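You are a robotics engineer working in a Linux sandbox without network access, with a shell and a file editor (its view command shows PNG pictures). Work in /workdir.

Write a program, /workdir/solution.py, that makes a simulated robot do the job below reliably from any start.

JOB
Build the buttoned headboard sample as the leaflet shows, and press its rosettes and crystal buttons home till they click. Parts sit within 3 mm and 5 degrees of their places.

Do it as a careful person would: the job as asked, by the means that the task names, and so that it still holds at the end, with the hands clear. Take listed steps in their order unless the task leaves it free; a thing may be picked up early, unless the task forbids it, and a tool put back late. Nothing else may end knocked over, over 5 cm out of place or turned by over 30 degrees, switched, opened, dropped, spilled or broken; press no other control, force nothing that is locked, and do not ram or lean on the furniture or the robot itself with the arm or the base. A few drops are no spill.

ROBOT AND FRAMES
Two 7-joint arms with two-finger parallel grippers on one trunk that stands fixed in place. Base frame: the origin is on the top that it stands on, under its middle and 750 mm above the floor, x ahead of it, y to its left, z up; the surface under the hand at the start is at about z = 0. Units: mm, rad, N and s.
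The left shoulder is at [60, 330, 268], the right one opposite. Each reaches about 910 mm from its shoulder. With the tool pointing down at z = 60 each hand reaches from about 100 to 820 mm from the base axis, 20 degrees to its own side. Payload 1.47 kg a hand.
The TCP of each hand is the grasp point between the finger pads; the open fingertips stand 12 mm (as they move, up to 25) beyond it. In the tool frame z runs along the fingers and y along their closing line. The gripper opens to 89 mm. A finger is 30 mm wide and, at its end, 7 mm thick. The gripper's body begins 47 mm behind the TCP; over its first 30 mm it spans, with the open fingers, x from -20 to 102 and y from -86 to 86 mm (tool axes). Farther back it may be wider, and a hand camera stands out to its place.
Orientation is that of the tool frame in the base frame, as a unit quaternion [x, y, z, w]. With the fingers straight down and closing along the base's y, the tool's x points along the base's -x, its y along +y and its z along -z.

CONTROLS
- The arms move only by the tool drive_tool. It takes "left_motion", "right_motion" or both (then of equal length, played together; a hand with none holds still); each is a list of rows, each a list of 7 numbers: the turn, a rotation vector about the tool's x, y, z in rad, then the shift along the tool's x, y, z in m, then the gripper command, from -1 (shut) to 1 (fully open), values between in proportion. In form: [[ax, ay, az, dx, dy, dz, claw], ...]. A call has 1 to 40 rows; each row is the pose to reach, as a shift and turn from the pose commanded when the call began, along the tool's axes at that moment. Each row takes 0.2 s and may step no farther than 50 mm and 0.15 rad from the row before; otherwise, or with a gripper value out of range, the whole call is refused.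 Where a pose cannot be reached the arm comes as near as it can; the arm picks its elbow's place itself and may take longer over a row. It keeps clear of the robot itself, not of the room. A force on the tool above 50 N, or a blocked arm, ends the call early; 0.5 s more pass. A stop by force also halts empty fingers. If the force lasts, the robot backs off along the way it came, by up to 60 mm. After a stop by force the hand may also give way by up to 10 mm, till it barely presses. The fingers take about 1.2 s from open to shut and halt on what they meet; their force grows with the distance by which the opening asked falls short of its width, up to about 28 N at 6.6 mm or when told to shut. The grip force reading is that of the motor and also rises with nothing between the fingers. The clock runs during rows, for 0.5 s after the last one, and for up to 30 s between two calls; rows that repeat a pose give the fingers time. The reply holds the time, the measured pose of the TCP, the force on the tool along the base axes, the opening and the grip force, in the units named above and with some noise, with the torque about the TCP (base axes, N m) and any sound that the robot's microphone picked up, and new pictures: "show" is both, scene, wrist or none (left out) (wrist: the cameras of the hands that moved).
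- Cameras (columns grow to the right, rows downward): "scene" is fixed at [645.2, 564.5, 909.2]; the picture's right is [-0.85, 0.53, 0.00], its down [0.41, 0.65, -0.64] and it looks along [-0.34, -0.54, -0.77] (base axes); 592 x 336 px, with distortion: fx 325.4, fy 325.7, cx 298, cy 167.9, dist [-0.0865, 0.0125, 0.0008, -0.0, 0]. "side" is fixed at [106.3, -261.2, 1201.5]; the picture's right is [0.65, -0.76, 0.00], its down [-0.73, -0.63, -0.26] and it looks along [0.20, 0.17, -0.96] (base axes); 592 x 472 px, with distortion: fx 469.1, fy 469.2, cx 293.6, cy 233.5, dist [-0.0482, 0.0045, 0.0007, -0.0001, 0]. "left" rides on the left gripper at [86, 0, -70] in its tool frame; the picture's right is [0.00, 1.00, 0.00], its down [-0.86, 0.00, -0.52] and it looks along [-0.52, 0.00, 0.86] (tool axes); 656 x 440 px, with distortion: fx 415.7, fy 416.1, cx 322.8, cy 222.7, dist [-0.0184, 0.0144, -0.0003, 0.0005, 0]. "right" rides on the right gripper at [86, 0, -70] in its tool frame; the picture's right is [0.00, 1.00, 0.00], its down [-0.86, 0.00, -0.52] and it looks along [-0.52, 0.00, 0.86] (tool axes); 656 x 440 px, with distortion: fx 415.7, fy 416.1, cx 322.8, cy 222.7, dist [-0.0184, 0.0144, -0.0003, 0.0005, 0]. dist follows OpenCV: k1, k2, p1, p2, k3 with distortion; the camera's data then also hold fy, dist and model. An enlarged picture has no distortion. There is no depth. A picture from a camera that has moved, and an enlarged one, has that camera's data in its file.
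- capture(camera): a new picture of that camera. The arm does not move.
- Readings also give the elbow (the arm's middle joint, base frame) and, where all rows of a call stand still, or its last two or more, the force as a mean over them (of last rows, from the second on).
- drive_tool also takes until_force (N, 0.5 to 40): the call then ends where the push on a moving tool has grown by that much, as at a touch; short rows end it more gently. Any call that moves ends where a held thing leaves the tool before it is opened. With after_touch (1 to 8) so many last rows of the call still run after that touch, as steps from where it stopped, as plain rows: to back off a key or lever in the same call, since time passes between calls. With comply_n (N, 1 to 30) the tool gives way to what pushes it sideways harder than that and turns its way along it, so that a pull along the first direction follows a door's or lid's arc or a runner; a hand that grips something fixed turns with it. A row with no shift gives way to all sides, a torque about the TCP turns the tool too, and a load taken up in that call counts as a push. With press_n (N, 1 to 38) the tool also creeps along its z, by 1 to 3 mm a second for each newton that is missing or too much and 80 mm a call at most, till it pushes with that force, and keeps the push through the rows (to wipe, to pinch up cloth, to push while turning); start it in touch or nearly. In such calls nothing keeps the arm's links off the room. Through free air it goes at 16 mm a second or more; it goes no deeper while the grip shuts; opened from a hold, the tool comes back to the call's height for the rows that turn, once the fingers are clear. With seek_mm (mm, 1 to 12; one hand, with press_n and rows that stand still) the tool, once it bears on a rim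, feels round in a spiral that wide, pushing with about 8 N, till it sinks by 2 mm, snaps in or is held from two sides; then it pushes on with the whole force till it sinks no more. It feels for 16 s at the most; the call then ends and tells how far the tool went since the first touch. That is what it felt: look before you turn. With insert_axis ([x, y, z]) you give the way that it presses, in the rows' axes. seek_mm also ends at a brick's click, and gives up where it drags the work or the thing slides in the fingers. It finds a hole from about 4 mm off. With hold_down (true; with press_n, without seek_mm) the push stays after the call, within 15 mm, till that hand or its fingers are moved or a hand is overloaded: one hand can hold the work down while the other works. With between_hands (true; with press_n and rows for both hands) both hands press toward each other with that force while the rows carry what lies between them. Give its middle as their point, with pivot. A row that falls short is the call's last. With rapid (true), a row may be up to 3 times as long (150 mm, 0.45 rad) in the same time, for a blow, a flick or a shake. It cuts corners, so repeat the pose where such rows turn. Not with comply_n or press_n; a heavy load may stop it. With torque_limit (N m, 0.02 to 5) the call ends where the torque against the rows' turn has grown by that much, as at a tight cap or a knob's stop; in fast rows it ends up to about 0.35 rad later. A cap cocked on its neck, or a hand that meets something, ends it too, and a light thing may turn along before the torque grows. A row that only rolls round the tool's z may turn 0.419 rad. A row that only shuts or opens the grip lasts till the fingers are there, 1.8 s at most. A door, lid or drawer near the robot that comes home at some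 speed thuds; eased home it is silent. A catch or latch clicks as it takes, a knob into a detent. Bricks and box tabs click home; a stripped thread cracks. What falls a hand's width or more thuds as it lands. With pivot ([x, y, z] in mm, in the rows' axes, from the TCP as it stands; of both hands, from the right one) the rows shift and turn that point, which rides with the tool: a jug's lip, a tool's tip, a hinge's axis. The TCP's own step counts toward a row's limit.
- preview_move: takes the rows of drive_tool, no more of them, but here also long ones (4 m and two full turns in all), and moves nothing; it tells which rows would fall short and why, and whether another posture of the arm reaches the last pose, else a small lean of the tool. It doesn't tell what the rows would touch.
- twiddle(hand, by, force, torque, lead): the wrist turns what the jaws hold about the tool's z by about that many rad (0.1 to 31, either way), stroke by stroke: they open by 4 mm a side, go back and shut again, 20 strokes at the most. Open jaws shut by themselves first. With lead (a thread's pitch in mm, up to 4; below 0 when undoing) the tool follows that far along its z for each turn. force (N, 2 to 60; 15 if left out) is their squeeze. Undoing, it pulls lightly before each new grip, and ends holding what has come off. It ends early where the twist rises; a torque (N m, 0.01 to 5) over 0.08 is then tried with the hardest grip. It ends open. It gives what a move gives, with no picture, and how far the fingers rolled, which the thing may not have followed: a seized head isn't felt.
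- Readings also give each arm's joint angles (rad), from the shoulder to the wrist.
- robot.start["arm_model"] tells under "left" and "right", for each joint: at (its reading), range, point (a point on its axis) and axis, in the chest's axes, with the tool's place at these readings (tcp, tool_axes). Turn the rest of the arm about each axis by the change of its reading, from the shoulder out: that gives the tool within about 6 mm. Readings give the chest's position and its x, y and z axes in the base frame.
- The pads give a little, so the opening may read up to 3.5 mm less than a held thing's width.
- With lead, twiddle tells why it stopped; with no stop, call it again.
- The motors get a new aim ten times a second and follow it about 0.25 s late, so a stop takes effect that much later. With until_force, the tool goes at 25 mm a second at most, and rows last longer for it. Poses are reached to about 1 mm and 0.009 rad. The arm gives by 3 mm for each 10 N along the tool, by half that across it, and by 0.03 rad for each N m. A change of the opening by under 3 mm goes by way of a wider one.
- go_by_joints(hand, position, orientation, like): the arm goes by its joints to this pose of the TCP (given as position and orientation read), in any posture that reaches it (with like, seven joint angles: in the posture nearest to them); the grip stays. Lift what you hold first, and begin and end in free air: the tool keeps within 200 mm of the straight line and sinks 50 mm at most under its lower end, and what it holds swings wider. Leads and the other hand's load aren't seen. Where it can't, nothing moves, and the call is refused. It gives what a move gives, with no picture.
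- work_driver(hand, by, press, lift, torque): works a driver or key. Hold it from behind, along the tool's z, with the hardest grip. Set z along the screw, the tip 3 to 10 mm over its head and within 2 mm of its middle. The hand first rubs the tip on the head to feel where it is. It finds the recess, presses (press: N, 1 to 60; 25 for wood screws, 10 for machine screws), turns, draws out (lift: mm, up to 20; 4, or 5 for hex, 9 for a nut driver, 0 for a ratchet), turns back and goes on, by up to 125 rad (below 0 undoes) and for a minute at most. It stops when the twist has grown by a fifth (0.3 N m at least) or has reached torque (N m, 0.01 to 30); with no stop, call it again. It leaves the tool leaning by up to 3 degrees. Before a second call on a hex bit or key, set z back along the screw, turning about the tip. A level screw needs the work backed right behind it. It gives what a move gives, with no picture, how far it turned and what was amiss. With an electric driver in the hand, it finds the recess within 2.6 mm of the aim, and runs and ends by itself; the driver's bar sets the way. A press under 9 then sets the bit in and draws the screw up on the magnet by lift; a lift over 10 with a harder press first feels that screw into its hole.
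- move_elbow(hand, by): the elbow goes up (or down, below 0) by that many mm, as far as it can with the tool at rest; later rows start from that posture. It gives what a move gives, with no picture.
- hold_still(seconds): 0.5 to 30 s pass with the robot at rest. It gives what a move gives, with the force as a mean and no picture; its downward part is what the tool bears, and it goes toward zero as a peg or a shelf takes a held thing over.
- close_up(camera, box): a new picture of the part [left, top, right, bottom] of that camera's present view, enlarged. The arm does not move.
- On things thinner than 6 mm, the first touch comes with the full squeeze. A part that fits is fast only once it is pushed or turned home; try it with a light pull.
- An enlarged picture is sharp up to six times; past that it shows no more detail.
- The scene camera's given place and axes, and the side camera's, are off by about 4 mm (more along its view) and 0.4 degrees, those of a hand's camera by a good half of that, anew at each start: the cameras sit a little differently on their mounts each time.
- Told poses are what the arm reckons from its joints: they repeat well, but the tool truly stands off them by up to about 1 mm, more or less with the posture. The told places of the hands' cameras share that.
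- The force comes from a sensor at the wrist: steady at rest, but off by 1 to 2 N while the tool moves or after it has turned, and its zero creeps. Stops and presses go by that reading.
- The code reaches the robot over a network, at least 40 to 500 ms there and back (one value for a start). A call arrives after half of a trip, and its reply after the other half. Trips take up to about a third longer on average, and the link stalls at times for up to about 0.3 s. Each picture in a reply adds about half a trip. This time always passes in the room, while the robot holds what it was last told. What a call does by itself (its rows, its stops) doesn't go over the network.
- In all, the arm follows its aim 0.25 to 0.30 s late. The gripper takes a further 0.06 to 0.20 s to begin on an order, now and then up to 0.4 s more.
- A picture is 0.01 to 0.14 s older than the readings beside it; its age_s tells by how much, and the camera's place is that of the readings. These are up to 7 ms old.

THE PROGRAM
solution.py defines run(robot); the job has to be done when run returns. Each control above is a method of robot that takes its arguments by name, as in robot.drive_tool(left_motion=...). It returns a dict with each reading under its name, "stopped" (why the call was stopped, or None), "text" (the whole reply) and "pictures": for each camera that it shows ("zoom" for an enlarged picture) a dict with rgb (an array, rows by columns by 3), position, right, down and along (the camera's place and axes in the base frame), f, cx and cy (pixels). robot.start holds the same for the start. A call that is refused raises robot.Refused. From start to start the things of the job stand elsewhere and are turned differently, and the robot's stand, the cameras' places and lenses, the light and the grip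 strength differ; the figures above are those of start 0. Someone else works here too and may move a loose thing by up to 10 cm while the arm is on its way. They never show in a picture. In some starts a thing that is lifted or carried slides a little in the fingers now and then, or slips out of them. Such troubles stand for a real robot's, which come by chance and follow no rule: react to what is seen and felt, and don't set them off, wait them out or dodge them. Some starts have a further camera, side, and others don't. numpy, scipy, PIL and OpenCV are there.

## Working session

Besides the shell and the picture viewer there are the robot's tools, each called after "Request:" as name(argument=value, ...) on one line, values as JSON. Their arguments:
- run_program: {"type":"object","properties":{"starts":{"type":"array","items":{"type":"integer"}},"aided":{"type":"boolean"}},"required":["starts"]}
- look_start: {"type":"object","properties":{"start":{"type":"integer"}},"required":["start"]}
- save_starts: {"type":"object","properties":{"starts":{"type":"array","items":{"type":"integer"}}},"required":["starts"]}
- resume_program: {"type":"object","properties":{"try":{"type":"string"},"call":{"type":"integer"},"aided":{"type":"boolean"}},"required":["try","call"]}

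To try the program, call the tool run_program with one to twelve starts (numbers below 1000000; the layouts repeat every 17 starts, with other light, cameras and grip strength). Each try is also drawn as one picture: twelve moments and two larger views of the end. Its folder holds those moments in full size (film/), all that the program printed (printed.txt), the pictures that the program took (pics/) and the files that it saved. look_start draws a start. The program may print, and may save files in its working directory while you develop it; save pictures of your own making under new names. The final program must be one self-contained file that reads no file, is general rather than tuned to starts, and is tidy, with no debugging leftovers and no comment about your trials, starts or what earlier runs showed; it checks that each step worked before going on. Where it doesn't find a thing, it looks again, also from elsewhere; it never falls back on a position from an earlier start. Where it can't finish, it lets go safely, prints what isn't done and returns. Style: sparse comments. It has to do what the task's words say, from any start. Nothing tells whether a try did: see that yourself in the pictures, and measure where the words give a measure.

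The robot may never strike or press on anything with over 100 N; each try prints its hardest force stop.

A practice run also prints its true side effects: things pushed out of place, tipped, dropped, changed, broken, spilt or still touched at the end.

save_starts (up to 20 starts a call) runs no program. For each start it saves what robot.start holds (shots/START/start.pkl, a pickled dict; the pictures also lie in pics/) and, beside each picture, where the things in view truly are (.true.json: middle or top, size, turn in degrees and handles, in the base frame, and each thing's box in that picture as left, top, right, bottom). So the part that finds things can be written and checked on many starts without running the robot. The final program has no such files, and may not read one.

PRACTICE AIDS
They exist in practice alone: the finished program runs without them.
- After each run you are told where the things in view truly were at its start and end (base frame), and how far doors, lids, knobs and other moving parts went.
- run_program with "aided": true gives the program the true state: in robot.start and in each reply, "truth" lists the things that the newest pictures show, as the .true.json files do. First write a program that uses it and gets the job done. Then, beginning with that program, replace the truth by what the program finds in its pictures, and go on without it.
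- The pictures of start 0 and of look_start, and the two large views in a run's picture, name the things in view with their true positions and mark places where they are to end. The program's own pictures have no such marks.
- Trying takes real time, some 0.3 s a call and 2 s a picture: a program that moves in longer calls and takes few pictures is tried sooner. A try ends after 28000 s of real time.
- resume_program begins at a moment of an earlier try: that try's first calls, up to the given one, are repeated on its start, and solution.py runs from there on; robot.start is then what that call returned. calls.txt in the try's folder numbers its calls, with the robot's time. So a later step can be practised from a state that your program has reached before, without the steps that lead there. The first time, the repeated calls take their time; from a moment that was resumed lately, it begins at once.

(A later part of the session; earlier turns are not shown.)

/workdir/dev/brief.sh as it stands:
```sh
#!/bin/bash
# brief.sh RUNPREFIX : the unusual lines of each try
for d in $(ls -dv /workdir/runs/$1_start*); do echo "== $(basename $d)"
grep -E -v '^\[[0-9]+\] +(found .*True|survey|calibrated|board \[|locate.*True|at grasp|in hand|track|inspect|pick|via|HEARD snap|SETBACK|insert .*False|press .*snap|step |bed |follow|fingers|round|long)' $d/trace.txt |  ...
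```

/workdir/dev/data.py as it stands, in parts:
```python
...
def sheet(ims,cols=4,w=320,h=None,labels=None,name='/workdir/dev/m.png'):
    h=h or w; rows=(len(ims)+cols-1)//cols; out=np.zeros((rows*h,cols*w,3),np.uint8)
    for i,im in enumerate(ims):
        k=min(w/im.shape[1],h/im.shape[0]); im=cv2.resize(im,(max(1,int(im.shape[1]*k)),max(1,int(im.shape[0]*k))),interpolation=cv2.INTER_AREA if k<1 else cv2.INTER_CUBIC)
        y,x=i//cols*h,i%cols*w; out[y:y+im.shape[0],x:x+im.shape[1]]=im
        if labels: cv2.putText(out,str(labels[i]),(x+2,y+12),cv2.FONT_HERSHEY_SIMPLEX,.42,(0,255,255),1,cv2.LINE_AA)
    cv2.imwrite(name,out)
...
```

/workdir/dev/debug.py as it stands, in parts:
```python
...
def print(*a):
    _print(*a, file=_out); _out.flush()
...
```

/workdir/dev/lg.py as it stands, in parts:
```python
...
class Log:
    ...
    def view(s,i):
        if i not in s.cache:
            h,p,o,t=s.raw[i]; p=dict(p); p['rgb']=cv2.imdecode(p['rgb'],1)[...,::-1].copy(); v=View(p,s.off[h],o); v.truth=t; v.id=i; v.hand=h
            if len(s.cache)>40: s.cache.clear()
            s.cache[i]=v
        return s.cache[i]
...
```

```bash
cd /workdir; bash dev/brief.sh 026 200 40 | cut -c1-200 | awk '/^== /{n=0} {n++; if(n<45) print}' | head -200
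```

```text
== 026_start22
[137] FORCED DROP stile [ 551.4 -311.7  160.7] f 0.00
[138] HEARD thud
stile: the stile slipped out
[154] board again [-0.1  0.1  0. ] share 0.78
[154] suspects stile [(array([ 549.4, -313.7,    9. ]), 0.96), (array([ 303.4, -118.7,   45. ]), 0.53)]
[163] study stile [ 549.4 -313.7    9. ] 0.96 -> [ 551.7 -311.9    8.7] lean 0.02 low -1.0 score 0.71 True 4
[180]    swung [0.14, 0.17, 0.2, 0.17, 0.4, 0.36, 0.44, 0.48, 0.42, 0.45, 0.2, 0.28, 0.16, 0.22, 0.07, 0.08, 0.09, 0.08]
[184]    swung [0.15, 0.15, 0.2, 0.19, 0.24, 0.2, 0.35, 0.44, 0.44, 0.45, 0.39, 0.46, 0.28, 0.26, 0.09, 0.18, 0.11, 0.11]
[208] press height 12.0 True []
[211] press height 12.4 True []
stile: the stile isn't home
[232] board again [0.9 0.9 0. ] share 0.69
[232] suspects stile [(array([380.9, 135.4,  45. ]), 0.71), (array([275.9,  51.4,   9. ]), 0.47), (array([278.9, -62.6,   9. ]), 0.33), (array([287.9, -20.6,   9. ]), 0.3)]
[241] study stile [380.9 135.4  45. ] 0.71 -> [391.  134.6  49.6] lean 0.21 low 17.3 score 0.79 True 4
[385] FORCED DROP rosette [476.9 102.4 231.6] f 0.56
[386] HEARD thud
rosette: the rosette slipped out
[396] board again [0.1 0.  0. ] share 0.67
[396] suspects rosette [(array([493.6,  99.1,  27. ]), 0.75), (array([ 382.6, -101.9,   27. ]), 0.48), (array([388.6, 108.1,  45. ]), 0.48), (array([ 424.6, -104.9,   27. ]), 0.46)]
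[405] study rosette [493.6  99.1  27. ] 0.68 -> [497.   98.2  27.7] lean 0.01 low 18.6 score 0.69 True 4
[447] FORCED DROP rosette [201.   -7.1 229.6] f 0.48
[448] HEARD thud, thud
rosette: the rosette slipped out
[460] board again [-0.4 -0.3  0. ] share 0.67
[460] suspects rosette [(array([322.5,  83.5,   9. ]), 0.79), (array([313.5, -54.5,   9. ]), 0.51), (array([382.5, -96.5,  27. ]), 0.49), (array([406.5, -99.5,  45. ]), 0.48)]
[469] study rosette [322.5  80.5  27. ] 0.72 -> [327.5  83.8   9.6] lean 3.12 low 0.6 score 0.66 True 4
[482] STOPPED drive_tool stopped in row 3 (left hand): the held thing left the tool; the commanded pose is now the measured one
rosette: the rosette slipped out
[492] suspects rosette [(array([236.3, 285.4,   9. ]), 0.92)]
[497] refused [ 385.1 -603.6  330.3] [-0.8 -0.2  0.1  1.9  0.   1.4 -0.9] [210.3 270.4 139. ] [ 1.4  0.6 -0.   1.5  0.   1.1 -2.4]
[498] refused [ 568.8 -167.6  239.8] [ 0.3  0.2  0.   1.8  0.   1.2 -1.6] [210.3 270.4 139. ] [ 1.4  0.6 -0.   1.5  0.   1.1 -2.4]
[498] refused [ 568.8 -167.6  239.8] [ 0.3  0.2  0.   1.8  0.   1.2 -1.6] [210.3 270.4 209. ] [ 1.4  0.5 -0.1  1.4  0.   1.2 -2.4]
[499] refused [456.5  90.4 239.8] [ 0.8  0.4  0.   1.5  0.   1.2 -2. ] [210.3 270.4 209. ] [ 1.4  0.5 -0.1  1.4  0.   1.2 -2.4]
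[499] refused [456.5  90.4 239.8] [ 0.8  0.4  0.   1.5  0.   1.2 -2. ] [221.3 311.4 139. ] [ 1.4  0.8 -0.   1.2  0.   1.2 -0.8]
[500] refused [360.7 216.5 240.3] [ 1.   0.5  0.1  1.3 -0.   1.3 -1.4] [221.3 311.4 139. ] [ 1.4  0.8 -0.   1.2  0.   1.2 -0.8]
[503] refused [324.  284.8 239.5] [ 1.1  0.8  0.1  0.8 -0.1  1.5 -1.9] [221.3 311.4 209. ] [ 1.4  0.7 -0.   1.1  0.   1.4 -0.8]
[503] refused [324.  284.8 239.5] [ 1.1  0.8  0.1  0.8 -0.1  1.5 -1.9] [236.3 315.4 139. ] [ 1.3  0.8  0.   1.1 -0.   1.2 -0.3]
[504] refused [278.7 306.6 239.8] [ 1.2  0.8  0.   0.8 -0.   1.5 -1.1] [236.3 315.4 139. ] [ 1.3  0.8  0.   1.1 -0.   1.2 -0.3]
[509] study rosette [239.3 288.4   9. ] 0.89 -> [240.4 286.9  14.2] lean 1.44 low -0.8 score 0.44 True 4
[523] set down rosette [272.7 213.5  48. ] lean 0.44 slant 0.65
== 026_start34
[74]   found button [ 747.2 -250.6   40.2] 0.27 False
[89] FORCED DROP stile [ 427.5 -359.   160.2] f 0.00
[90] HEARD thud
stile: the stile slipped out
[108] board again [0.1 0.3 0. ] share 0.76
[108] suspects stile [(array([ 428.4, -358. ,    9. ]), 0.96), (array([ 272.4, -175. ,    9. ]), 0.43), (array([ 296.4, -286. ,    9. ]), 0.33)]
[117] study stile [ 428.4 -358.     9. ] 0.96 -> [ 427.2 -359.9    8.5] lean 0.01 low -0.7 score 0.79 True 4
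[199] STOPPED drive_tool stopped in row 1 (right hand): the held thing left the tool; the commanded pose is now the measured one
rail: the rail slipped out
[219] board again [ 0.3 -0.4  0. ] share 0.71
[219] suspects rail [(array([ 437.8, -425.3,    9. ]), 0.97), (array([ 272.8, -200.3,    9. ]), 0.39), (array([ 287.8, -206.3,   45. ]), 0.39), (array([ 281.8, -233.3,   27. ]), 0.39)]
[228] study rail [ 437.8 -425.3    9. ] 0.97 -> [ 437.3 -425.3    8.7] lean 0.00 low -0.3 score 0.76 True 4
[517] FORCED DROP teal pad [ 479.4 -110.2  161.3] f 1.00
[518] HEARD thud
teal pad: the teal pad slipped out
[534] board again [ 0.2 -0.   0. ] share 0.59
[534] suspects teal pad [(array([ 483.1, -108.5,   48.5]), 0.91)]
[545] study teal pad [ 483.1 -108.5   48.5] 0.91 -> [ 482.8 -106.9   47.6] lean 0.36 low 17.4 score 0.60 True 4
[556] STOPPED go_by_joints stopped (left hand): the held thing left the tool; the commanded pose is now the measured one
teal pad: the teal pad slipped out
[569] board again [-0.2 -0.3  0. ] share 0.57
[569] suspects teal pad [(array([518.3,   7.5,  48.5]), 0.82)]
[578] study teal pad [518.3   7.5  48.5] 0.82 -> [516.4  10.7  61.1] lean 0.09 low 40.7 score 0.70 True 4
[645] FORCED DROP button [517.    2.4 159.7] f 1.00
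button: the button slipped out
[658] board again [0.4 0.5 0. ] share 0.59
[658] suspects button [(array([482.5, -31.7,  52.2]), 0.56), (array([599.5,   1.3,  40.2]), 0.54), (array([599.5,  22.3,  40.2]), 0.52), (array([ 602.5, -184.7,   25.2]), 0.5)]
[667] study button [479.5 -28.7  52.2] 0.40 -> [481.2 -29.1  52.6] lean 2.39 low 40.1 score 0.55 True 4
[679] HEARD thud
[679] STOPPED go_by_joints stopped (left hand): the held thing left the tool; the commanded pose is now the measured one
button: the button slipped out
[688] suspects button [(array([503.8, 306.9,  10.2]), 0.64), (array([200.8,  57.9,  25.2]), 0.57), (array([227.8,  60.9,  52.2]), 0.54), (array([587.8,  93.9,  40.2]), 0.47)]
[697] study button [497.8 312.9  25.2] 0.37 -> [495.  315.   10.7] lean 2.55 low -0.9 score 0.48 True 4
[708] refused [485.1 320.1 160.2] [-0.1 -0.1  0.1  2.4  0.1  0.7  2.5] [396.8 283.1 160. ] [-0.5 -0.   0.1  2.5  0.9  1.4 -2.5]
[712] set down button [397.3 224.4  46.5] lean 1.40 slant 1.00
[728] board again [-0.5 -1.2  0. ] share 0.66
[728] suspects button [(array([393.3, 226.4,  10.2]), 0.78), (array([576.3, 106.4,  40.2]), 0.63), (array([591.3, 163.4,  40.2]), 0.38)]
[737] study button [393.3 229.4  10.2] 0.75 -> [393.9 228.   15.3] lean 1.25 low -0.2 score 0.50 True 4
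[779] FORCED DROP button [160.9 -13.1 160.1] f 0.00
[780] HEARD thud
== 026_start35
[76]   found button [263.9  80.6  40.2] 0.28 False
[76] suspects stile [(array([ 443. , -192.1,    9. ]), 0.31)]
[85] study stile [ 443.  -192.1    9. ] 0.31 -> [ 397.9 -219.3   59.2] lean 1.80 low -0.8 score 0.00 True 4
[85] suspects stile []
[85] suspects rail []
[85] suspects rail []
[85] suspects button [(array([ 641. , -318.1,   10.2]), 0.68), (array([ 467. , -417.1,   10.2]), 0.64), (array([ 485. , -249.1,   10.2]), 0.6), (array([ 593. , -246.1,   52.2]), 0.59)]
[96] study button [ 641.  -315.1   10.2] 0.25 -> [ 646.4 -321.6   11. ] lean 0.35 low -27.8 score 0.19 True 4
[104] study button [ 464.  -420.1   10.2] 0.26 -> [ 478.5 -422.3   -4.4] lean 1.86 low -19.6 score 0.18 True 4
[112] study button [ 485.  -249.1   10.2] 0.38 -> [ 494.8 -251.8    8.3] lean 0.35 low -30.5 score 0.22 True 4
[112] suspects button [(array([ 593. , -246.1,   52.2]), 0.59), (array([266. ,  83.9,  40.2]), 0.53), (array([ 374. , -369.1,   25.2]), 0.52), (array([179. , 140.9,  25.2]), 0.48)]
[120] study button [ 593.  -246.1   52.2] 0.59 -> [ 619.1 -245.8   24.7] lean 1.39 low 9.5 score 0.22 True 4
[128] study button [284.   86.9  25.2] 0.40 -> [263.7  80.6  39.3] lean 0.02 low -1.0 score 0.77 True 4
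[128] suspects button [(array([ 374. , -369.1,   25.2]), 0.52), (array([179. , 140.9,  25.2]), 0.48), (array([ 29. , -45.1,  52.2]), 0.47), (array([ -1. , 284.9,  40.2]), 0.43)]
[136] study button [ 380.  -357.1   10.2] 0.23 -> [ 375.  -354.8   13.6] lean 1.50 low -1.5 score 0.19 True 4
[144] study button [179.  140.9  25.2] 0.48 -> [187.3 131.1  34.7] lean 0.04 low -5.6 score 0.31 True 4
[154] study button [ 29.  -45.1  52.2] 0.47 -> [ 40.9 -29.1  24.4] lean 1.38 low 9.1 score 0.21 True 4
[199] board again [-1.  -0.1  0. ] share 0.80
[199] suspects stile [(array([278. ,  41.9,   9. ]), 0.36)]
[208] study stile [278.   41.9   9. ] 0.36 -> [260.1  91.2  58.7] lean 1.62 low -0.6 score 0.00 True 4
[253] board again [0.1 0.4 0. ] share 0.84
[253] suspects stile []
Stopped: no further stile is to be found.
Not seated: 2 x stile, 2 x rail, 4 x rosette, 2 x pink pad, 2 x teal pad, 8 x button
cpu 292
== 026_start36
[84] FORCED DROP stile [368.8 110.3 160.3] f 1.00
stile: the stile slipped out
[103] board again [0.5 0.6 0. ] share 0.58
[103] suspects stile [(array([370. , 110.7,  45. ]), 0.83), (array([166. , 299.7,   9. ]), 0.55), (array([289. , 110.7,  45. ]), 0.48), (array([316. , 110.7,  45. ]), 0.46)]
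[112] study stile [370.  110.7  45. ] 0.83 -> [368.9 110.5  55.7] lean 0.02 low 46.2 score 0.74 True 4
[279] FORCED DROP rosette [296.  609.9 168.7] f 0.14
[280] HEARD thud
rosette: the rosette slipped out
[290] board again [-2.6 -1.7  0. ] share 0.75
[290] suspects rosette [(array([296. , 606.7,   9. ]), 0.99), (array([296. , 630.7,  45. ]), 0.39)]
[299] study rosette [296.  606.7   9. ] 1.00 -> [296.7 604.7   9. ] lean 0.01 low -0.1 score 0.76 True 4
[424] locate pink pad [291.1 511.7  12.5] moved [ 4.1 -6.5  0. ] score 0.08 alike 0.00 False
pink pad: the pink pad isn't as it was
[438] board again [ 1.1  1.1 -0. ] share 0.72
[438] suspects pink pad [(array([330.6, 441.7,  12.5]), 0.96)]
[447] study pink pad [330.6 441.7  12.5] 0.96 -> [331.4 442.   12.8] lean 0.00 low -0.1 score 0.81 True 4
[497] refused [373.1 265.8 224.5] [ 0.2 -0.5  0.   2.5  0.   1.1  0.2] [ 91.5 479.7 166. ] [-2.2 -0.7  0.5  2.7 -2.8 -1.  -1.7]
[498] refused [429.5 602.7 320.2] [-1.3 -0.6  0.5  2.6 -1.4 -0.1 -0.7] [ 91.5 479.7 166. ] [-2.2 -0.7  0.5  2.7 -2.8 -1.  -1.7]
teal pad: no free way
[511]    swung [0.38, 0.42, 0.36, 0.38, 0.34, 0.31, 0.43, 0.33, 0.55, 0.45, 0.42, 0.48, 0.39, 0.5, 0.25, 0.39, 0.24, 0.32]
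[537] FORCED DROP button [383.6  66.8 161.4] f 0.48
[538] HEARD thud
button: the button slipped out
[550] board again [0.  1.1 0. ] share 0.64
[550] suspects button [(array([440.5, 112.8,  52.2]), 0.84), (array([218.5, 232.8,  10.2]), 0.67), (array([257.5,  -4.2,  10.2]), 0.57), (array([209.5,  61.8,  10.2]), 0.37)]
[559] study button [440.5 112.8  52.2] 0.81 -> [441.1 113.1  51.7] lean 1.22 low 35.1 score 0.64 True 4
[635] FORCED DROP button [412.5 322.2 160.5] f 1.00
button: the button slipped out
[646] board again [-1.8  0.2  0. ] share 0.66
[646] suspects button [(array([420.5, 321.8,  52.2]), 0.93), (array([216.5, 228.8,  10.2]), 0.59), (array([222.5, 132.8,  10.2]), 0.55), (array([267.5, 126.8,  10.2]), 0.53)]
[655] study button [420.5 321.8  52.2] 0.93 -> [418.2 321.6  56.3] lean 0.23 low 16.5 score 0.75 True 4
[695] FORCED DROP button [ 99.2  26.7 160.3] f 0.00
[696] HEARD thud
button: the button slipped out
[708] board again [2.2 0.6 0. ] share 0.60
[708] suspects button [(array([221. , 218.1,  25.2]), 0.68), (array([ 83. , 191.1,  10.2]), 0.65), (array([ 65. , 209.1,  10.2]), 0.61), (array([23. , 47.1, 40.2]), 0.51)]
[717] study button [215.  230.1  10.2] 0.58 -> [207.6 246.7  -3.4] lean 1.25 low -19.0 score 0.17 True 4
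[728] study button [ 62.  200.1  10.2] 0.54 -> [ 66.4 201.7   9.8] lean 3.14 low 0.4 score 0.70 True 4
[740] refused [ 77.2 163.5 160. ] [ 1.4 -0.4  0.   2.7  0.1  1.5  0.1] [164.7 -67.3 160. ] [ 1.8  0.4 -0.1  1.9 -0.8  1.7  2.6]
[744] set down button [246.5 -18.6  50.8] lean 1.40 slant 1.15
== 026_start37
[144] FORCED DROP rail [291.  144.9 159.6] f 1.00
[145] HEARD thud
rail: the rail slipped out
[169] board again [ 0.1 -1.1  0. ] share 0.61
[169] suspects rail [(array([290. , 145.1,  45. ]), 0.79), (array([293. , 115.1,  45. ]), 0.73), (array([263. , 166.1,  27. ]), 0.43), (array([224. , 235.1,   9. ]), 0.37)]
[178] study rail [290.  145.1  45. ] 0.79 -> [292.5 145.3  46.9] lean 0.13 low 35.9 score 0.86 True 4
[242] insert rail off [-1.5  0.5] height 8.3 release -1.0 True
[284] FORCED DROP rosette [492.8 466.7 161.3] f 0.18
[285] HEARD thud
rosette: the rosette slipped out
[295] board again [-2.   0.3  0. ] share 0.89
[295] suspects rosette [(array([466.3, 471.4,   9. ]), 0.99), (array([454.3, 252.4,  45. ]), 0.47)]
[304] study rosette [466.3 471.4   9. ] 1.00 -> [466.4 471.3   9.1] lean 0.00 low 0.1 score 0.77 True 4
[403] FORCED DROP rosette [273.4  18.  159.9] f 1.00
[404] HEARD thud
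rosette: the rosette slipped out
[416] board again [-0.2 -0.5  0. ] share 0.68
[416] suspects rosette [(array([214.7, -97.4,   9. ]), 0.95), (array([328.7,  40.6,  27. ]), 0.52), (array([460.7,  40.6,  45. ]), 0.5), (array([463.7, 208.6,  27. ]), 0.49)]
[425] study rosette [ 217.7 -100.4    9. ] 0.94 -> [213.9 -98.3   8.9] lean 3.14 low -0.1 score 0.82 True 4
[439] set down rosette [ 469.5 -162.6   52.7] lean 1.56 slant 1.15
[455] board again [ 0.7 -0.2  0. ] share 0.79
[455] suspects rosette [(array([ 475.5, -159.6,    9. ]), 0.95), (array([454.5,  32.4,  45. ]), 0.4), (array([325.5,  32.4,  45. ]), 0.3)]
[464] study rosette [ 472.5 -162.6    9. ] 0.97 -> [ 472.5 -160.3   13.4] lean 1.47 low -1.4 score 0.62 True 4
[478] set down rosette [ 395.4 -139.3   46.3] lean 0.45 slant 0.64
[494] board again [0.2 0.9 0. ] share 0.73
[494] suspects rosette [(array([ 398.4, -133.3,    9. ]), 0.99), (array([470.4,  49.7,  27. ]), 0.6), (array([329.4,  40.7,  45. ]), 0.44), (array([401.4,  34.7,   9. ]), 0.33)]
[503] study rosette [ 401.4 -136.3    9. ] 1.00 -> [ 399.3 -135.2    9.2] lean 0.01 low 0.2 score 0.75 True 4
[600] FORCED DROP teal pad [403.  421.5 160.2] f 0.00
[601] HEARD thud
teal pad: the teal pad slipped out
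[615] board again [-0.3 -0.5  0. ] share 0.76
[615] suspects teal pad [(array([401.6, 423.1,  12.5]), 0.97)]
[624] study teal pad [401.6 423.1  12.5] 0.97 -> [402.4 421.   12.2] lean 0.01 low -0.7 score 0.85 True 4
[662]    swung [0.51, 0.49, 0.47, 0.41, 0.4, 0.27, 0.43, 0.31, 0.46, 0.32, 0.61, 0.6, 0.47, 0.31, 0.36, 0.37, 0.35, 0.32]
[666]    swung [0.51, 0.45, 0.52, 0.43, 0.5, 0.39, 0.43, 0.38, 0.65, 0.42, 0.36, 0.35, 0.38, 0.35, 0.33, 0.37, 0.26, 0.24]
[676] insert teal pad off [0.3 0.9] height 17.4 release 14.7 True
[686] insert teal pad off [0.3 1.1] height 17.1 release 14.7 True
[806] FORCED DROP button [202.4 -47.7 160.5] f 0.33
[807] HEARD thud
button: the button slipped out
== 026_start40
[170] insert rail off [-0.5 -0.9] height 9.7 release -1.0 True
[187] insert rail off [-0.1  1.8] height 4.5 release -1.0 True
[204] locate rail [ 468.4 -422.9    9. ] moved [-1.3 -5.5  0. ] score 0.14 alike 0.00 False
rail: the rail isn't as it was
[224] board again [ 1.2 -0.1  0. ] share 0.65
[224] suspects rail [(array([ 419.7, -463.7,    9. ]), 0.96)]
[233] study rail [ 419.7 -463.7    9. ] 0.96 -> [ 418.  -463.6    8.9] lean 0.01 low -0.3 score 0.84 True 4
[286] FORCED DROP rosette [581.9 146.4 159.9] f 0.92
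rosette: the rosette slipped out
```

```bash
cd /workdir; for d in runs/025_* runs/026_*; do echo $d $(stat -c %y $d/solution.py | cut -c12-19) $(stat -c %y $d/log.pkl | cut -c12-19) $(tail -1 $d/trace.txt) $(wc -l < $d/calls.txt); done; uptime; cd dev; cat src/d_view.py; python -c "
from lg import *
L=Log('026_start35')
ids=[k for k in L.raw if 76<k<86]+[k for k in L.raw if k<76][-8::4]
sheet([L.view(i).rgb[...,::-1] for i in ids],2,750,510,ids)
"
```

```text
runs/025_start17 16:24:30 16:57:09 cpu 209 1037
runs/025_start22 16:24:20 17:19:54 cpu 557 1404
runs/025_start30 16:24:27 17:14:11 cpu 487 1214
runs/025_start31 16:25:25 17:19:08 cpu 555 1241
runs/025_start32 16:24:21 17:01:50 cpu 319 1089
runs/025_start33 16:25:31 17:19:24 cpu 363 1399
runs/026_start22 17:37:46 17:59:26 cpu 155 576
runs/026_start34 17:38:50 18:19:16 cpu 381 1071
runs/026_start35 17:37:47 17:53:41 cpu 292 254
runs/026_start36 17:37:48 18:33:29 cpu 710 1227
runs/026_start37 17:39:09 20:43:31 cpu 8006 1239
runs/026_start40 17:37:35 18:30:16 cpu 404 1382
 20:46:06 up 14:41,  0 users,  load average: 0.10, 0.57, 0.83
# ---------------------------------------------------------------- pictures

class View:
    """A hand camera's picture. `offset` (how the camera truly sits on its mount) is shared with the hand."""

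    def __init__(self, picture, offset, opening):
        self.rgb, self.offset, self.opening = picture['rgb'], offset, opening
        self.told = pose(picture['position'], square_up([picture[k] for k in ('right', 'down', 'along')]))
        self.tool = self.told @ inv(MOUNT)
        self.f = np.array([picture['f'], picture.get('fy', picture['f'])])
        self.centre = np.array([picture['cx'], picture['cy']])
        self.lens = picture.get('dist', np.zeros(5))
        self.layers = {}

    @property
    def T(self):
        return self.told @ self.offset

    def pix(self, X):
        d = apply(inv(self.T), X)
        depth = np.maximum(d[..., 2], 5.0)
        x, y = d[..., 0] / depth, d[..., 1] / depth
        k1, k2, p1, p2, k3 = self.lens
        r = np.minimum(x * x + y * y, 1.5)
        gain = 1 + r * (k1 + r * (k2 + r * k3))
        x1, y1 = np.clip(x, -1.2, 1.2), np.clip(y, -1.2, 1.2)
        bent = np.stack([x * gain + 2 * p1 * x1 * y1 + p2 * (r + 2 * x1 * x1),
                         y * gain + p1 * (r + 2 * y1 * y1) + 2 * p2 * x1 * y1], -1)
        return bent * self.f + self.centre

    def hull(self, X):
        return cv2.convexHull(np.clip(self.pix(X), -20000, 20000).astype(np.float32))[:, 0]

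    @cached_property
    def clear(self):
        """Where the picture shows the room and not the fingers."""
        mask = np.full(self.rgb.shape[:2], 255, np.uint8)
        for block in finger_blocks(self.opening):
            cv2.fillConvexPoly(mask, np.round(self.hull(apply(self.tool, box(*block)))).astype(np.int32), 0)
        return cv2.erode(mask, np.ones((7, 7)), borderValue=0)

    @cached_property
    def tones(self):
        """Per pixel: log brightness, and how much redder and yellower it is than the grey table."""
        r, g, b = np.log(cv2.GaussianBlur(self.rgb.astype(np.float32), (0, 0), 0.7) + 8).transpose(2, 0, 1)
        tint = cv2.GaussianBlur(np.dstack([r - g, g - b]), (0, 0), 1) - np.float32([0.035, 0.08])
        grey = (np.abs(tint) < (0.06, 0.09)).all(2) & (g > 4.2) & (r < 5.5)
        if grey.mean() > 0.05:
            tint -= np.median(tint[grey], axis=0)
        return np.float16((r + g + b) / 3), np.float16(tint)


@lru_cache(10)
def slopes(view):
    """The picture's gradients along its columns and rows, in brightness and two colour differences."""
    fine, level = (cv2.GaussianBlur(view.rgb.astype(np.float32), (0, 0), blur) + 8 for blur in (0.6, 5))
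    mix = np.float32([[1 / 3, 1 / 3, 1 / 3], [2, -2, 0], [0, 2, -2]])
    return [cv2.transform(cv2.Sobel(fine, cv2.CV_32F, dx, 1 - dx) / (8 * level), mix) for dx in (1, 0)]


def sample(image, uv):
    """The image's values at the pixels uv; bytes come as shares of one."""
    uv = np.asarray(uv, np.float32)
    if not len(uv):
        return np.zeros((0, 1) + image.shape[2:])
    values = cv2.remap(image, uv if uv.ndim == 3 else uv[:, None], None, cv2.INTER_LINEAR)
    return values / np.float32(255) if image.dtype == np.uint8 else values
```

View /workdir/dev/m.png

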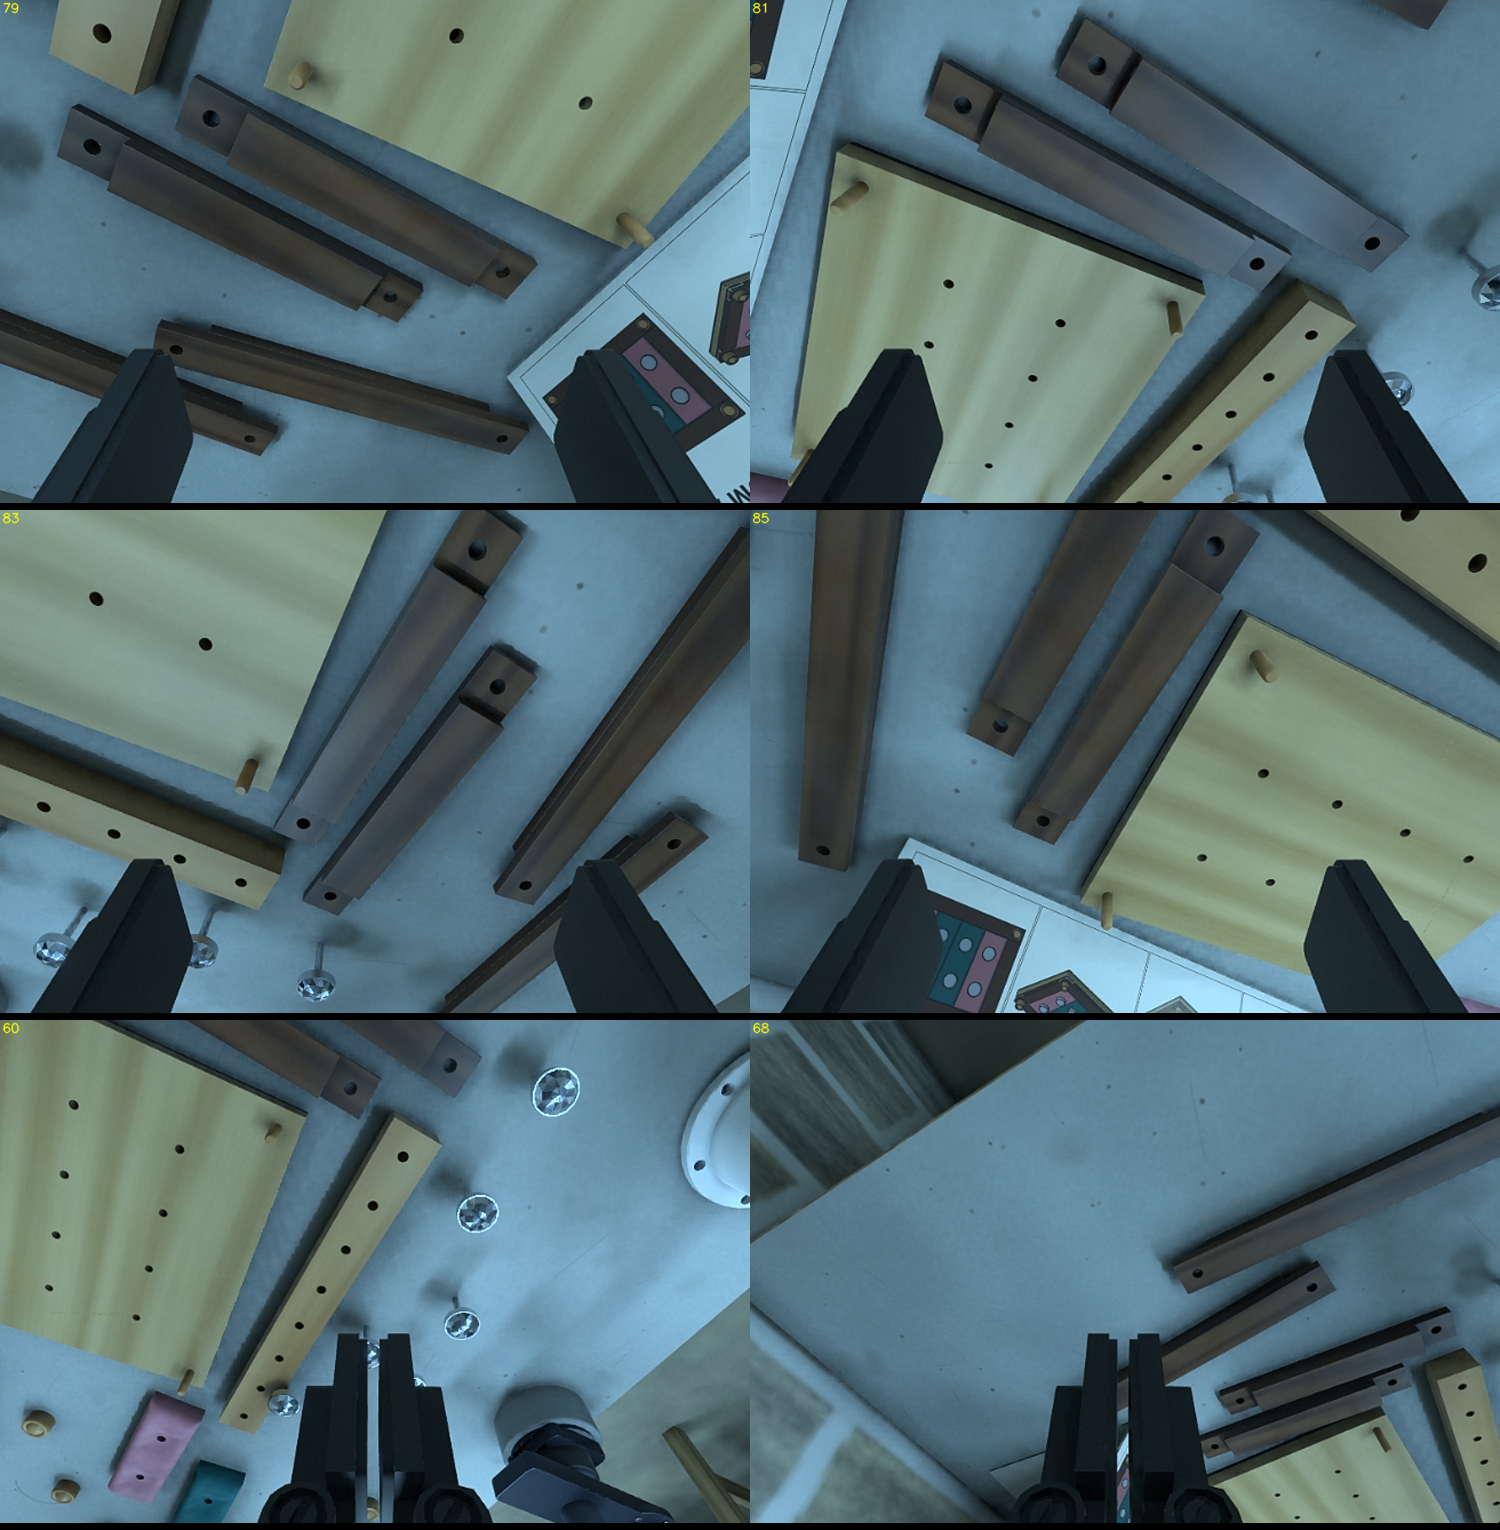

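Request:
save_starts(starts=[100,101,102,103,104,105,106,107,108,109,110,111,112,113,114,115,116,117,118,119])

```text
shots/100: start.pkl, pics/000_scene.true.json, pics/000_right.true.json, pics/000_left.true.json, pics/000_side.true.json
shots/101: start.pkl, pics/000_scene.true.json, pics/000_right.true.json, pics/000_left.true.json, pics/000_side.true.json
shots/102: start.pkl, pics/000_scene.true.json, pics/000_right.true.json, pics/000_left.true.json, pics/000_side.true.json
shots/103: start.pkl, pics/000_scene.true.json, pics/000_right.true.json, pics/000_left.true.json, pics/000_side.true.json
shots/104: start.pkl, pics/000_scene.true.json, pics/000_right.true.json, pics/000_left.true.json, pics/000_side.true.json
shots/105: start.pkl, pics/000_scene.true.json, pics/000_right.true.json, pics/000_left.true.json, pics/000_side.true.json
shots/106: start.pkl, pics/000_scene.true.json, pics/000_right.true.json, pics/000_left.true.json, pics/000_side.true.json
shots/107: start.pkl, pics/000_scene.true.json, pics/000_right.true.json, pics/000_left.true.json, pics/000_side.true.json
shots/108: start.pkl, pics/000_scene.true.json, pics/000_right.true.json, pics/000_left.true.json, pics/000_side.true.json
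shots/109: start.pkl, pics/000_scene.true.json, pics/000_right.true.json, pics/000_left.true.json, pics/000_side.true.json
shots/110: start.pkl, pics/000_scene.true.json, pics/000_right.true.json, pics/000_left.true.json, pics/000_side.true.json
shots/111: start.pkl, pics/000_scene.true.json, pics/000_right.true.json, pics/000_left.true.json, pics/000_side.true.json
shots/112: start.pkl, pics/000_scene.true.json, pics/000_right.true.json, pics/000_left.true.json, pics/000_side.true.json
shots/113: start.pkl, pics/000_scene.true.json, pics/000_right.true.json, pics/000_left.true.json, pics/000_side.true.json
shots/114: start.pkl, pics/000_scene.true.json, pics/000_right.true.json, pics/000_left.true.json, pics/000_side.true.json
shots/115: start.pkl, pics/000_scene.true.json, pics/000_right.true.json, pics/000_left.true.json, pics/000_side.true.json
shots/116: start.pkl, pics/000_scene.true.json, pics/000_right.true.json, pics/000_left.true.json, pics/000_side.true.json
shots/117: start.pkl, pics/000_scene.true.json, pics/000_right.true.json, pics/000_left.true.json, pics/000_side.true.json
shots/118: start.pkl, pics/000_scene.true.json, pics/000_right.true.json, pics/000_left.true.json, pics/000_side.true.json
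shots/119: start.pkl, pics/000_scene.true.json, pics/000_right.true.json, pics/000_left.true.json, pics/000_side.true.json
```

```bash
cd /workdir; ls shots | tr '\n' ' '; python - <<'EOF'
import os,glob
for r in ('026_start37',):
    f=sorted((os.path.getmtime(p),os.path.basename(p)) for p in glob.glob(f'/workdir/runs/{r}/pics/*.png'))
    g=sorted(((b[0]-a[0],a[1],b[1]) for a,b in zip(f,f[1:])),reverse=True)[:8]; print(g)
EOF
grep -v -E '^\[[0-9]+\] +(follow|round|step|locate|track|at grasp|in hand)' runs/026_start37/trace.txt | tail -75 | cut -c1-210; tail -22 runs/026_start22/trace.txt | cut -c1-200
```

```text
0 1 10 100 101 102 103 104 105 106 107 108 109 11 110 111 112 113 114 115 116 117 118 119 12 13 14 15 16 2 3 4 5 6 7 8 9 [(0.0, '993_right.png', '996_right.png'), (0.0, '989_right.png', '993_right.png'), (0.0, '987_right.png', '989_right.png'), (0.0, '985_right.png', '987_right.png'), (0.0, '983_right.png', '985_right.png'), (0.0, '980_right.png', '983_right.png'), (0.0, '977_right.png', '980_right.png'), (0.0, '973_left.png', '977_right.png')]
[1189] pick right button [135.8 270.5  40.2] cost 16.1 tilt 0.60 lean 0.00 30.0 46.0 [ 1.2  0.6 -0.   1.5  0.7  1.2  1.2]
[1192] preview right hand would fall short: row 3, 4, 5 (row 3: the arm would meet the robot's body; short by 19.0 mm and 0.0 rad; no clear posture reaches the last pose from here)
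button: the arm can't get down to the button
[1192] SETBACK
[1192] pick left button [135.9 271.7  40.2] cost 11.6 tilt 0.60 lean 0.00 30.0 46.0 [ 1.1 -0.6 -0.   2.8 -0.1  1.6 -0.2]
[1196] preview left hand would fall short: row 4, 5, 6 (row 4: the arm would meet the robot's body; short by 5.0 mm and 0.0 rad; no clear posture reaches the last pose from here; it does with the tool turned by
button: the arm can't get down to the button
[1196] SETBACK
[1196] pick right button [134.6 269.8  40.4] cost 19.3 tilt 0.45 lean 0.00 30.0 41.0 [ 1.7  0.2 -0.3  2.1  0.6  0.5  2.3]
[1201] preview right hand would fall short: row 3, 4, 5 (row 3: the arm would meet the robot's body; short by 22.0 mm and 0.0 rad; no clear posture reaches the last pose from here)
button: the arm can't get down to the button
[1201] SETBACK
[1201] pick left button [135.  271.3  40.4] cost 14.9 tilt 0.60 lean 0.00 30.0 36.0 [ 0.1 -0.7 -0.   2.8  0.2  1.6  0.3]
[1206] preview left hand would fall short: row 4, 5, 6 (row 4: the arm would meet the robot's body; short by 26.0 mm and 0.0 rad; no clear posture reaches the last pose from here)
button: the arm can't get down to the button
[1206] SETBACK
[1206] pick right button [136.1 271.1  40.2] cost 19.5 tilt 0.60 lean 0.00 30.0 41.0 [1.1 1.  0.3 0.8 0.3 1.7 1. ]
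[1210] preview right hand would fall short: row 3, 4, 5 (row 3: the arm would meet the robot's body; short by 3.0 mm and 0.0 rad; no clear posture reaches the last pose from here)
button: the arm can't get down to the button
[1210] SETBACK
[1210] pick left button [135.8 272.1  40. ] cost 4.7 tilt 0.60 lean 0.00 30.0 46.0 [ 0.7 -0.6  0.   2.8 -0.   1.6 -0.1]
[1215] preview left hand would fall short: row 4, 5, 6 (row 4: the arm would meet the robot's body; short by 4.0 mm and 0.0 rad; no clear posture reaches the last pose from here; it does with the tool turned by
button: the arm can't get down to the button
[1215] SETBACK
[1215] pick left button [135.  270.3  40. ] cost 5.8 tilt 0.30 lean 0.00 30.0 46.0 [ 2.  -0.5 -0.8  2.7  2.8 -1.2 -2.7]
[1215] refused [159.1 249.5 160. ] [ 0.7 -0.6  0.   2.8 -0.   1.6 -0.1] [145.1 252.7 160. ] [ 2.  -0.5 -0.8  2.7  2.8 -1.2 -2.7]
[1215] via [137.6  40.2 300. ]
[1219] preview left hand would fall short: row 3, 4, 5 (row 3: the arm would meet the robot's body; short by 10.0 mm and 0.0 rad; no clear posture reaches the last pose from here; it does with the tool turned b
button: the arm can't get down to the button
[1219] SETBACK
[1219] pick left button [134.4 270.7  40. ] cost 7.0 tilt 0.30 lean 0.00 30.0 46.0 [-0.5 -0.5  0.9  2.7 -2.8 -1.2  2.6]
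[1219] refused [144.3 252.6 160.3] [ 2.  -0.5 -0.8  2.7  2.8 -1.2 -2.7] [152.  260.6 160. ] [-0.5 -0.5  0.9  2.7 -2.8 -1.2  2.6]
[1219] via [272.1 117.9 300. ]
[1220] refused [272.4 117.7 299.8] [ 0.8 -0.6 -0.   2.4 -0.   1.4  0. ] [152.  260.6 160. ] [-0.5 -0.5  0.9  2.7 -2.8 -1.2  2.6]
button: no free way
[1220] SETBACK
[1220] pick right button [134.4 270.7  40. ] cost 7.6 tilt 0.15 lean 0.00 30.0 46.0 [ 1.4  0.4 -0.   1.8  0.1  0.9  2.4]
[1221] refused [ 385.7 -602.9  330.2] [-0.8 -0.2  0.1  1.9  0.   1.4 -0.9] [150.5 249.1 166. ] [ 1.4  0.4 -0.   1.8  0.1  0.9  2.4]
[1221] via [ 540.8 -145.5  240. ]
[1222] refused [ 540.7 -145.1  240.4] [0.3 0.1 0.1 1.9 0.1 1.1 0.7] [150.5 249.1 166. ] [ 1.4  0.4 -0.   1.8  0.1  0.9  2.4]
button: no free way
[1222] SETBACK
[1222] pick right button [134.4 270.7  40. ] cost 8.4 tilt 0.30 lean 0.00 30.0 46.0 [ 1.4  0.4 -0.1  1.7  0.4  1.   1.6]
[1222] refused [ 540.7 -145.1  240.4] [0.3 0.1 0.1 1.9 0.1 1.1 0.7] [152.  260.6 160. ] [ 1.4  0.4 -0.1  1.7  0.4  1.   1.6]
[1222] via [407.3 106.3 240. ]
[1223] refused [406.  107.5 239.9] [0.8 0.2 0.  1.7 0.2 1.1 1.2] [152.  260.6 160. ] [ 1.4  0.4 -0.1  1.7  0.4  1.   1.6]
button: no free way
[1223] SETBACK
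[1223] pick right button [134.4 270.7  40. ] cost 11.8 tilt 0.60 lean 0.00 30.0 46.0 [1.2 0.3 0.  2.  0.8 0.7 1.5]
[1227] preview right hand would fall short: row 4, 5, 6 (row 4: the arm would meet the robot's body; short by 4.0 mm and 0.0 rad; no clear posture reaches the last pose from here; it does with the tool turned b
button: the arm can't get down to the button
[1227] SETBACK
[1227] pick left button [135.5 271.8  40. ] cost 12.0 tilt 0.30 lean 0.00 30.0 46.0 [-0.8 -0.5  0.8  2.7 -2.7 -1.2  2.8]
[1228] refused [ 21.8 753.6 329.4] [-1.7 -0.2  0.   1.9  0.   1.4 -0.9] [162.5 271.8 160. ] [-0.8 -0.5  0.8  2.7 -2.7 -1.2  2.8]
[1228] via [557.6 681.9 320. ]
[1229] refused [557.3 682.5 319.6] [-2.3 -0.6  1.4  2.1 -1.3 -0.2  1.3] [162.5 271.8 160. ] [-0.8 -0.5  0.8  2.7 -2.7 -1.2  2.8]
button: no free way
[1229] SETBACK
[1229] pick left button [135.5 271.8  40. ] cost 13.7 tilt 0.60 lean 0.00 30.0 46.0 [ 0.4 -0.6  0.   2.8  0.1  1.6  0.1]
[1232] preview left hand would fall short: row 4, 5, 6 (row 4: the arm would meet the robot's body; short by 19.0 mm and 0.0 rad; no clear posture reaches the last pose from here)
button: the arm can't get down to the button
[1232] SETBACK
[1232] pick right button [135.  270.8  40. ] cost 14.6 tilt 0.30 lean 0.00 30.0 46.0 [1.2 0.6 0.1 1.4 0.3 1.2 1.2]
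[1233] refused [ 385.  -603.2  330.2] [-0.8 -0.2  0.1  1.9  0.   1.4 -0.9] [161.9 270.8 160. ] [1.2 0.6 0.1 1.4 0.3 1.2 1.2]
[1233] via [ 552.4 -143.   240. ]
[1234] refused [ 552.7 -141.6  239.9] [0.2 0.2 0.1 1.7 0.1 1.2 0.2] [161.9 270.8 160. ] [1.2 0.6 0.1 1.4 0.3 1.2 1.2]
button: no free way
[1234] SETBACK
[1234] pick left button [135.  270.8  40. ] cost 11.5 tilt 0.60 lean 0.00 30.0 46.0 [ 1.1 -0.6 -0.   2.8 -0.1  1.5 -0.2]
[1238] preview left hand would fall short: row 4, 5, 6 (row 4: the arm would meet the robot's body; short by 7.0 mm and 0.0 rad; no clear posture reaches the last pose from here; it does with the tool turned by
button: the arm can't get down to the button
[1238] SETBACK
Stopped: a button can't be seated.
Not seated: 1 x button
cpu 8006
[523] in hand rosette (array([ 0.2,  0. , -0.2]), array([ -0. , -45.6,   0. ]))
[523] set down rosette [272.7 213.5  48. ] lean 0.44 slant 0.65
[539] survey 4
[539] board again [-0.5  0.5 -0. ] share 0.65
[539] suspects rosette [(array([269.7, 210.5,   9. ]), 0.99), (array([311.7, 102.5,   9. ]), 0.49), (array([428.7, 108.5,  27. ]), 0.44), (array([386.7, 108.5,  27. ]), 0.39)]
[548]    round [271.  209.5   9.3] lean 3 match 0.295 share 0.69
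[548]    round [270.9 209.5   9.2] lean 14 match 0.277 share 0.61
[548]    round [270.9 209.3   9.2] lean 14 match 0.279 share 0.59
[548] study rosette [269.7 210.5   9. ] 1.00 -> [271.  209.5   9.3] lean 0.00 low 0.2 score 0.68 True 4
[549] pick right rosette [271.  209.5   9.3] cost 0.3 tilt 0.00 lean 0.00 28.0 44.0 [ 1.2  0.4  0.   1.7 -0.   1.   1.5]
[552] locate rosette [270.7 209.6   9.3] moved [-0.3  0.1  0. ] score 0.78 alike 1.00 True
[555] locate rosette [270.7 209.4   9.3] moved [ 0.  -0.2  0. ] score 0.80 alike 0.99 True
[557] at grasp [-0.2  0.5  0.2]
[563]    fingers 0.62
[563] in hand rosette (array([-0. ,  0. ,  0.5]), array([-0. , -8.8,  0. ]))
[563] track [ 0.4 -0.2 -0.2] [2.6 4.  3.2] share 0.76 n 380
[566] insert rosette off [ 0.3 -0.4] height 2.4 release 2.5 False
[573] HEARD snap
[573] press height 0.1 True ['snap']
Stopped: no hand gets at a rosette.
Not seated: 1 x rosette, 2 x pink pad, 2 x teal pad, 8 x button
cpu 155
```

```bash
cd /workdir; cat > dev/t39.py <<'EOF'
import cv2,glob,numpy as np,os
rows=[]
dirs={d.split('/')[-1]:d for d in glob.glob('/workdir/shots/*')}
for d in sorted(glob.glob('/workdir/runs/*')): dirs.setdefault(d.split('start')[-1],d)
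ims=[]
for k in sorted(dirs,key=int):
    o=[]
    for c in ('left','right'):
        im=cv2.imread(f'{dirs[k]}/pics/000_{c}.png')
        if im is None: continue
        b,g,r=np.log(cv2.GaussianBlur(im.astype(np.float32),(0,0),2)+8).transpose(2,0,1)
        ok=(g>4.2)&(np.maximum(r,b)<5.5)
        H,x,y=np.histogram2d((r-g)[ok],(g-b)[ok],100,[(-.5,.5)]*2); H=cv2.GaussianBlur(H,(0,0),1.5); i,j=np.unravel_index(H.argmax(),H.shape)
        near=ok&(abs(r-g-x[i])<.04)&(abs(g-b-y[j])<.04)
        o.append('%5.2f %5.2f L%3.0f %2.0f%%'%(x[i]+.005,y[j]+.005,np.exp(np.median(g[near]))-8,100*near.mean()))
        if int(k)>=100: ims.append(cv2.resize(im,(196,132),interpolation=cv2.INTER_AREA))
    print(k,' | '.join(o))
cv2.imwrite('/workdir/dev/m.png',np.vstack([np.hstack(ims[i:i+8]) for i in range(0,len(ims)-7,8)]))
EOF
python dev/t39.py
```

```text
0  0.04  0.04 L135 51% |  0.04  0.04 L115 49%
1  0.06  0.14 L113 52% |  0.06  0.16 L131 41%
2  0.01  0.07 L202 63% |  0.03  0.14 L158 47%
3  0.07  0.08 L128 49% |  0.08  0.11 L 94 51%
4  0.07  0.11 L135 64% |  0.04  0.11 L121 47%
5  0.02  0.08 L123 46% | -0.02  0.07 L122 51%
6  0.04  0.08 L161 48% |  0.07  0.10 L142 42%
7  0.06  0.05 L125 54% |  0.06  0.08 L114 54%
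8  0.05  0.06 L134 45% |  0.03  0.05 L115 48%
9  0.05  0.08 L145 50% |  0.07  0.09 L138 47%
10  0.02  0.07 L138 44% |  0.04  0.10 L111 43%
11  0.06  0.06 L129 54% |  0.03  0.10 L126 48%
12  0.03  0.06 L125 48% |  0.01  0.05 L 94 46%
13  0.03  0.03 L145 57% | -0.02  0.06 L113 44%
14  0.06  0.10 L116 45% |  0.08  0.14 L119 44%
15 -0.03  0.04 L105 43% |  0.07  0.10 L 80 26%
16  0.09  0.11 L140 52% |  0.09  0.11 L100 50%
17  0.03  0.11 L153 48% |  0.04  0.08 L211 22%
21  0.08  0.10 L151 49% |  0.06  0.08 L108 41%
22  0.04  0.08 L152 55% |  0.06  0.09 L104 42%
24  0.06  0.11 L151 57% |  0.07  0.10 L126 43%
25  0.07  0.10 L134 54% |  0.06  0.08 L114 47%
26  0.03  0.06 L132 50% |  0.01  0.05 L110 46%
28  0.03  0.05 L113 57% | -0.02  0.04 L114 41%
29  0.04  0.04 L129 47% |  0.05  0.05 L128 46%
30 -0.02  0.01 L126 53% |  0.07  0.06 L 94 44%
31 -0.08  0.01 L145 45% | -0.02  0.01 L121 47%
32  0.03  0.03 L162 64% | -0.02  0.02 L115 45%
33 -0.03  0.01 L159 45% | -0.01  0.04 L148 49%
34  0.03  0.09 L140 46% |  0.04  0.10 L119 44%
35 -0.02  0.04 L156 62% | -0.32 -0.14 L130 44%
36  0.01 -0.01 L181 53% | -0.01  0.02 L134 50%
37  0.01  0.07 L156 60% | -0.02  0.05 L114 57%
40 -0.01 -0.01 L139 45% |  0.01  0.01 L107 43%
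100  0.04  0.09 L147 51% |  0.01  0.08 L102 47%
101  0.07  0.11 L 88 43% |  0.03  0.08 L 97 36%
102  0.06  0.10 L180 50% |  0.01  0.08 L128 53%
103  0.01  0.06 L165 51% |  0.02  0.08 L120 49%
104  0.08  0.14 L140 58% |  0.07  0.15 L118 60%
105  0.06  0.10 L160 54% | -0.03  0.01 L170 34%
106 -0.02  0.08 L123 47% |  0.05  0.08 L110 45%
107 -0.01  0.07 L155 46% |  0.03  0.09 L106 49%
108  0.07  0.09 L154 37% |  0.01  0.08 L123 42%
109  0.03  0.05 L157 55% |  0.05  0.08 L166 49%
110  0.09  0.08 L123 49% |  0.03  0.06 L126 50%
111 -0.01  0.07 L143 50% |  0.04  0.08 L 97 45%
112  0.03  0.05 L137 53% |  0.06  0.06 L138 43%
113  0.04  0.09 L169 58% |  0.05  0.09 L136 47%
114  0.05  0.14 L137 48% |  0.09  0.15 L128 48%
115  0.06  0.14 L143 47% |  0.06  0.15 L110 45%
116  0.03  0.07 L143 48% |  0.06  0.08 L 90 32%
117 -0.02  0.04 L139 60% |  0.07  0.09 L110 47%
118  0.01  0.07 L158 52% |  0.03  0.08 L134 48%
119  0.08  0.12 L150 49% | -0.01  0.09 L114 48%
```

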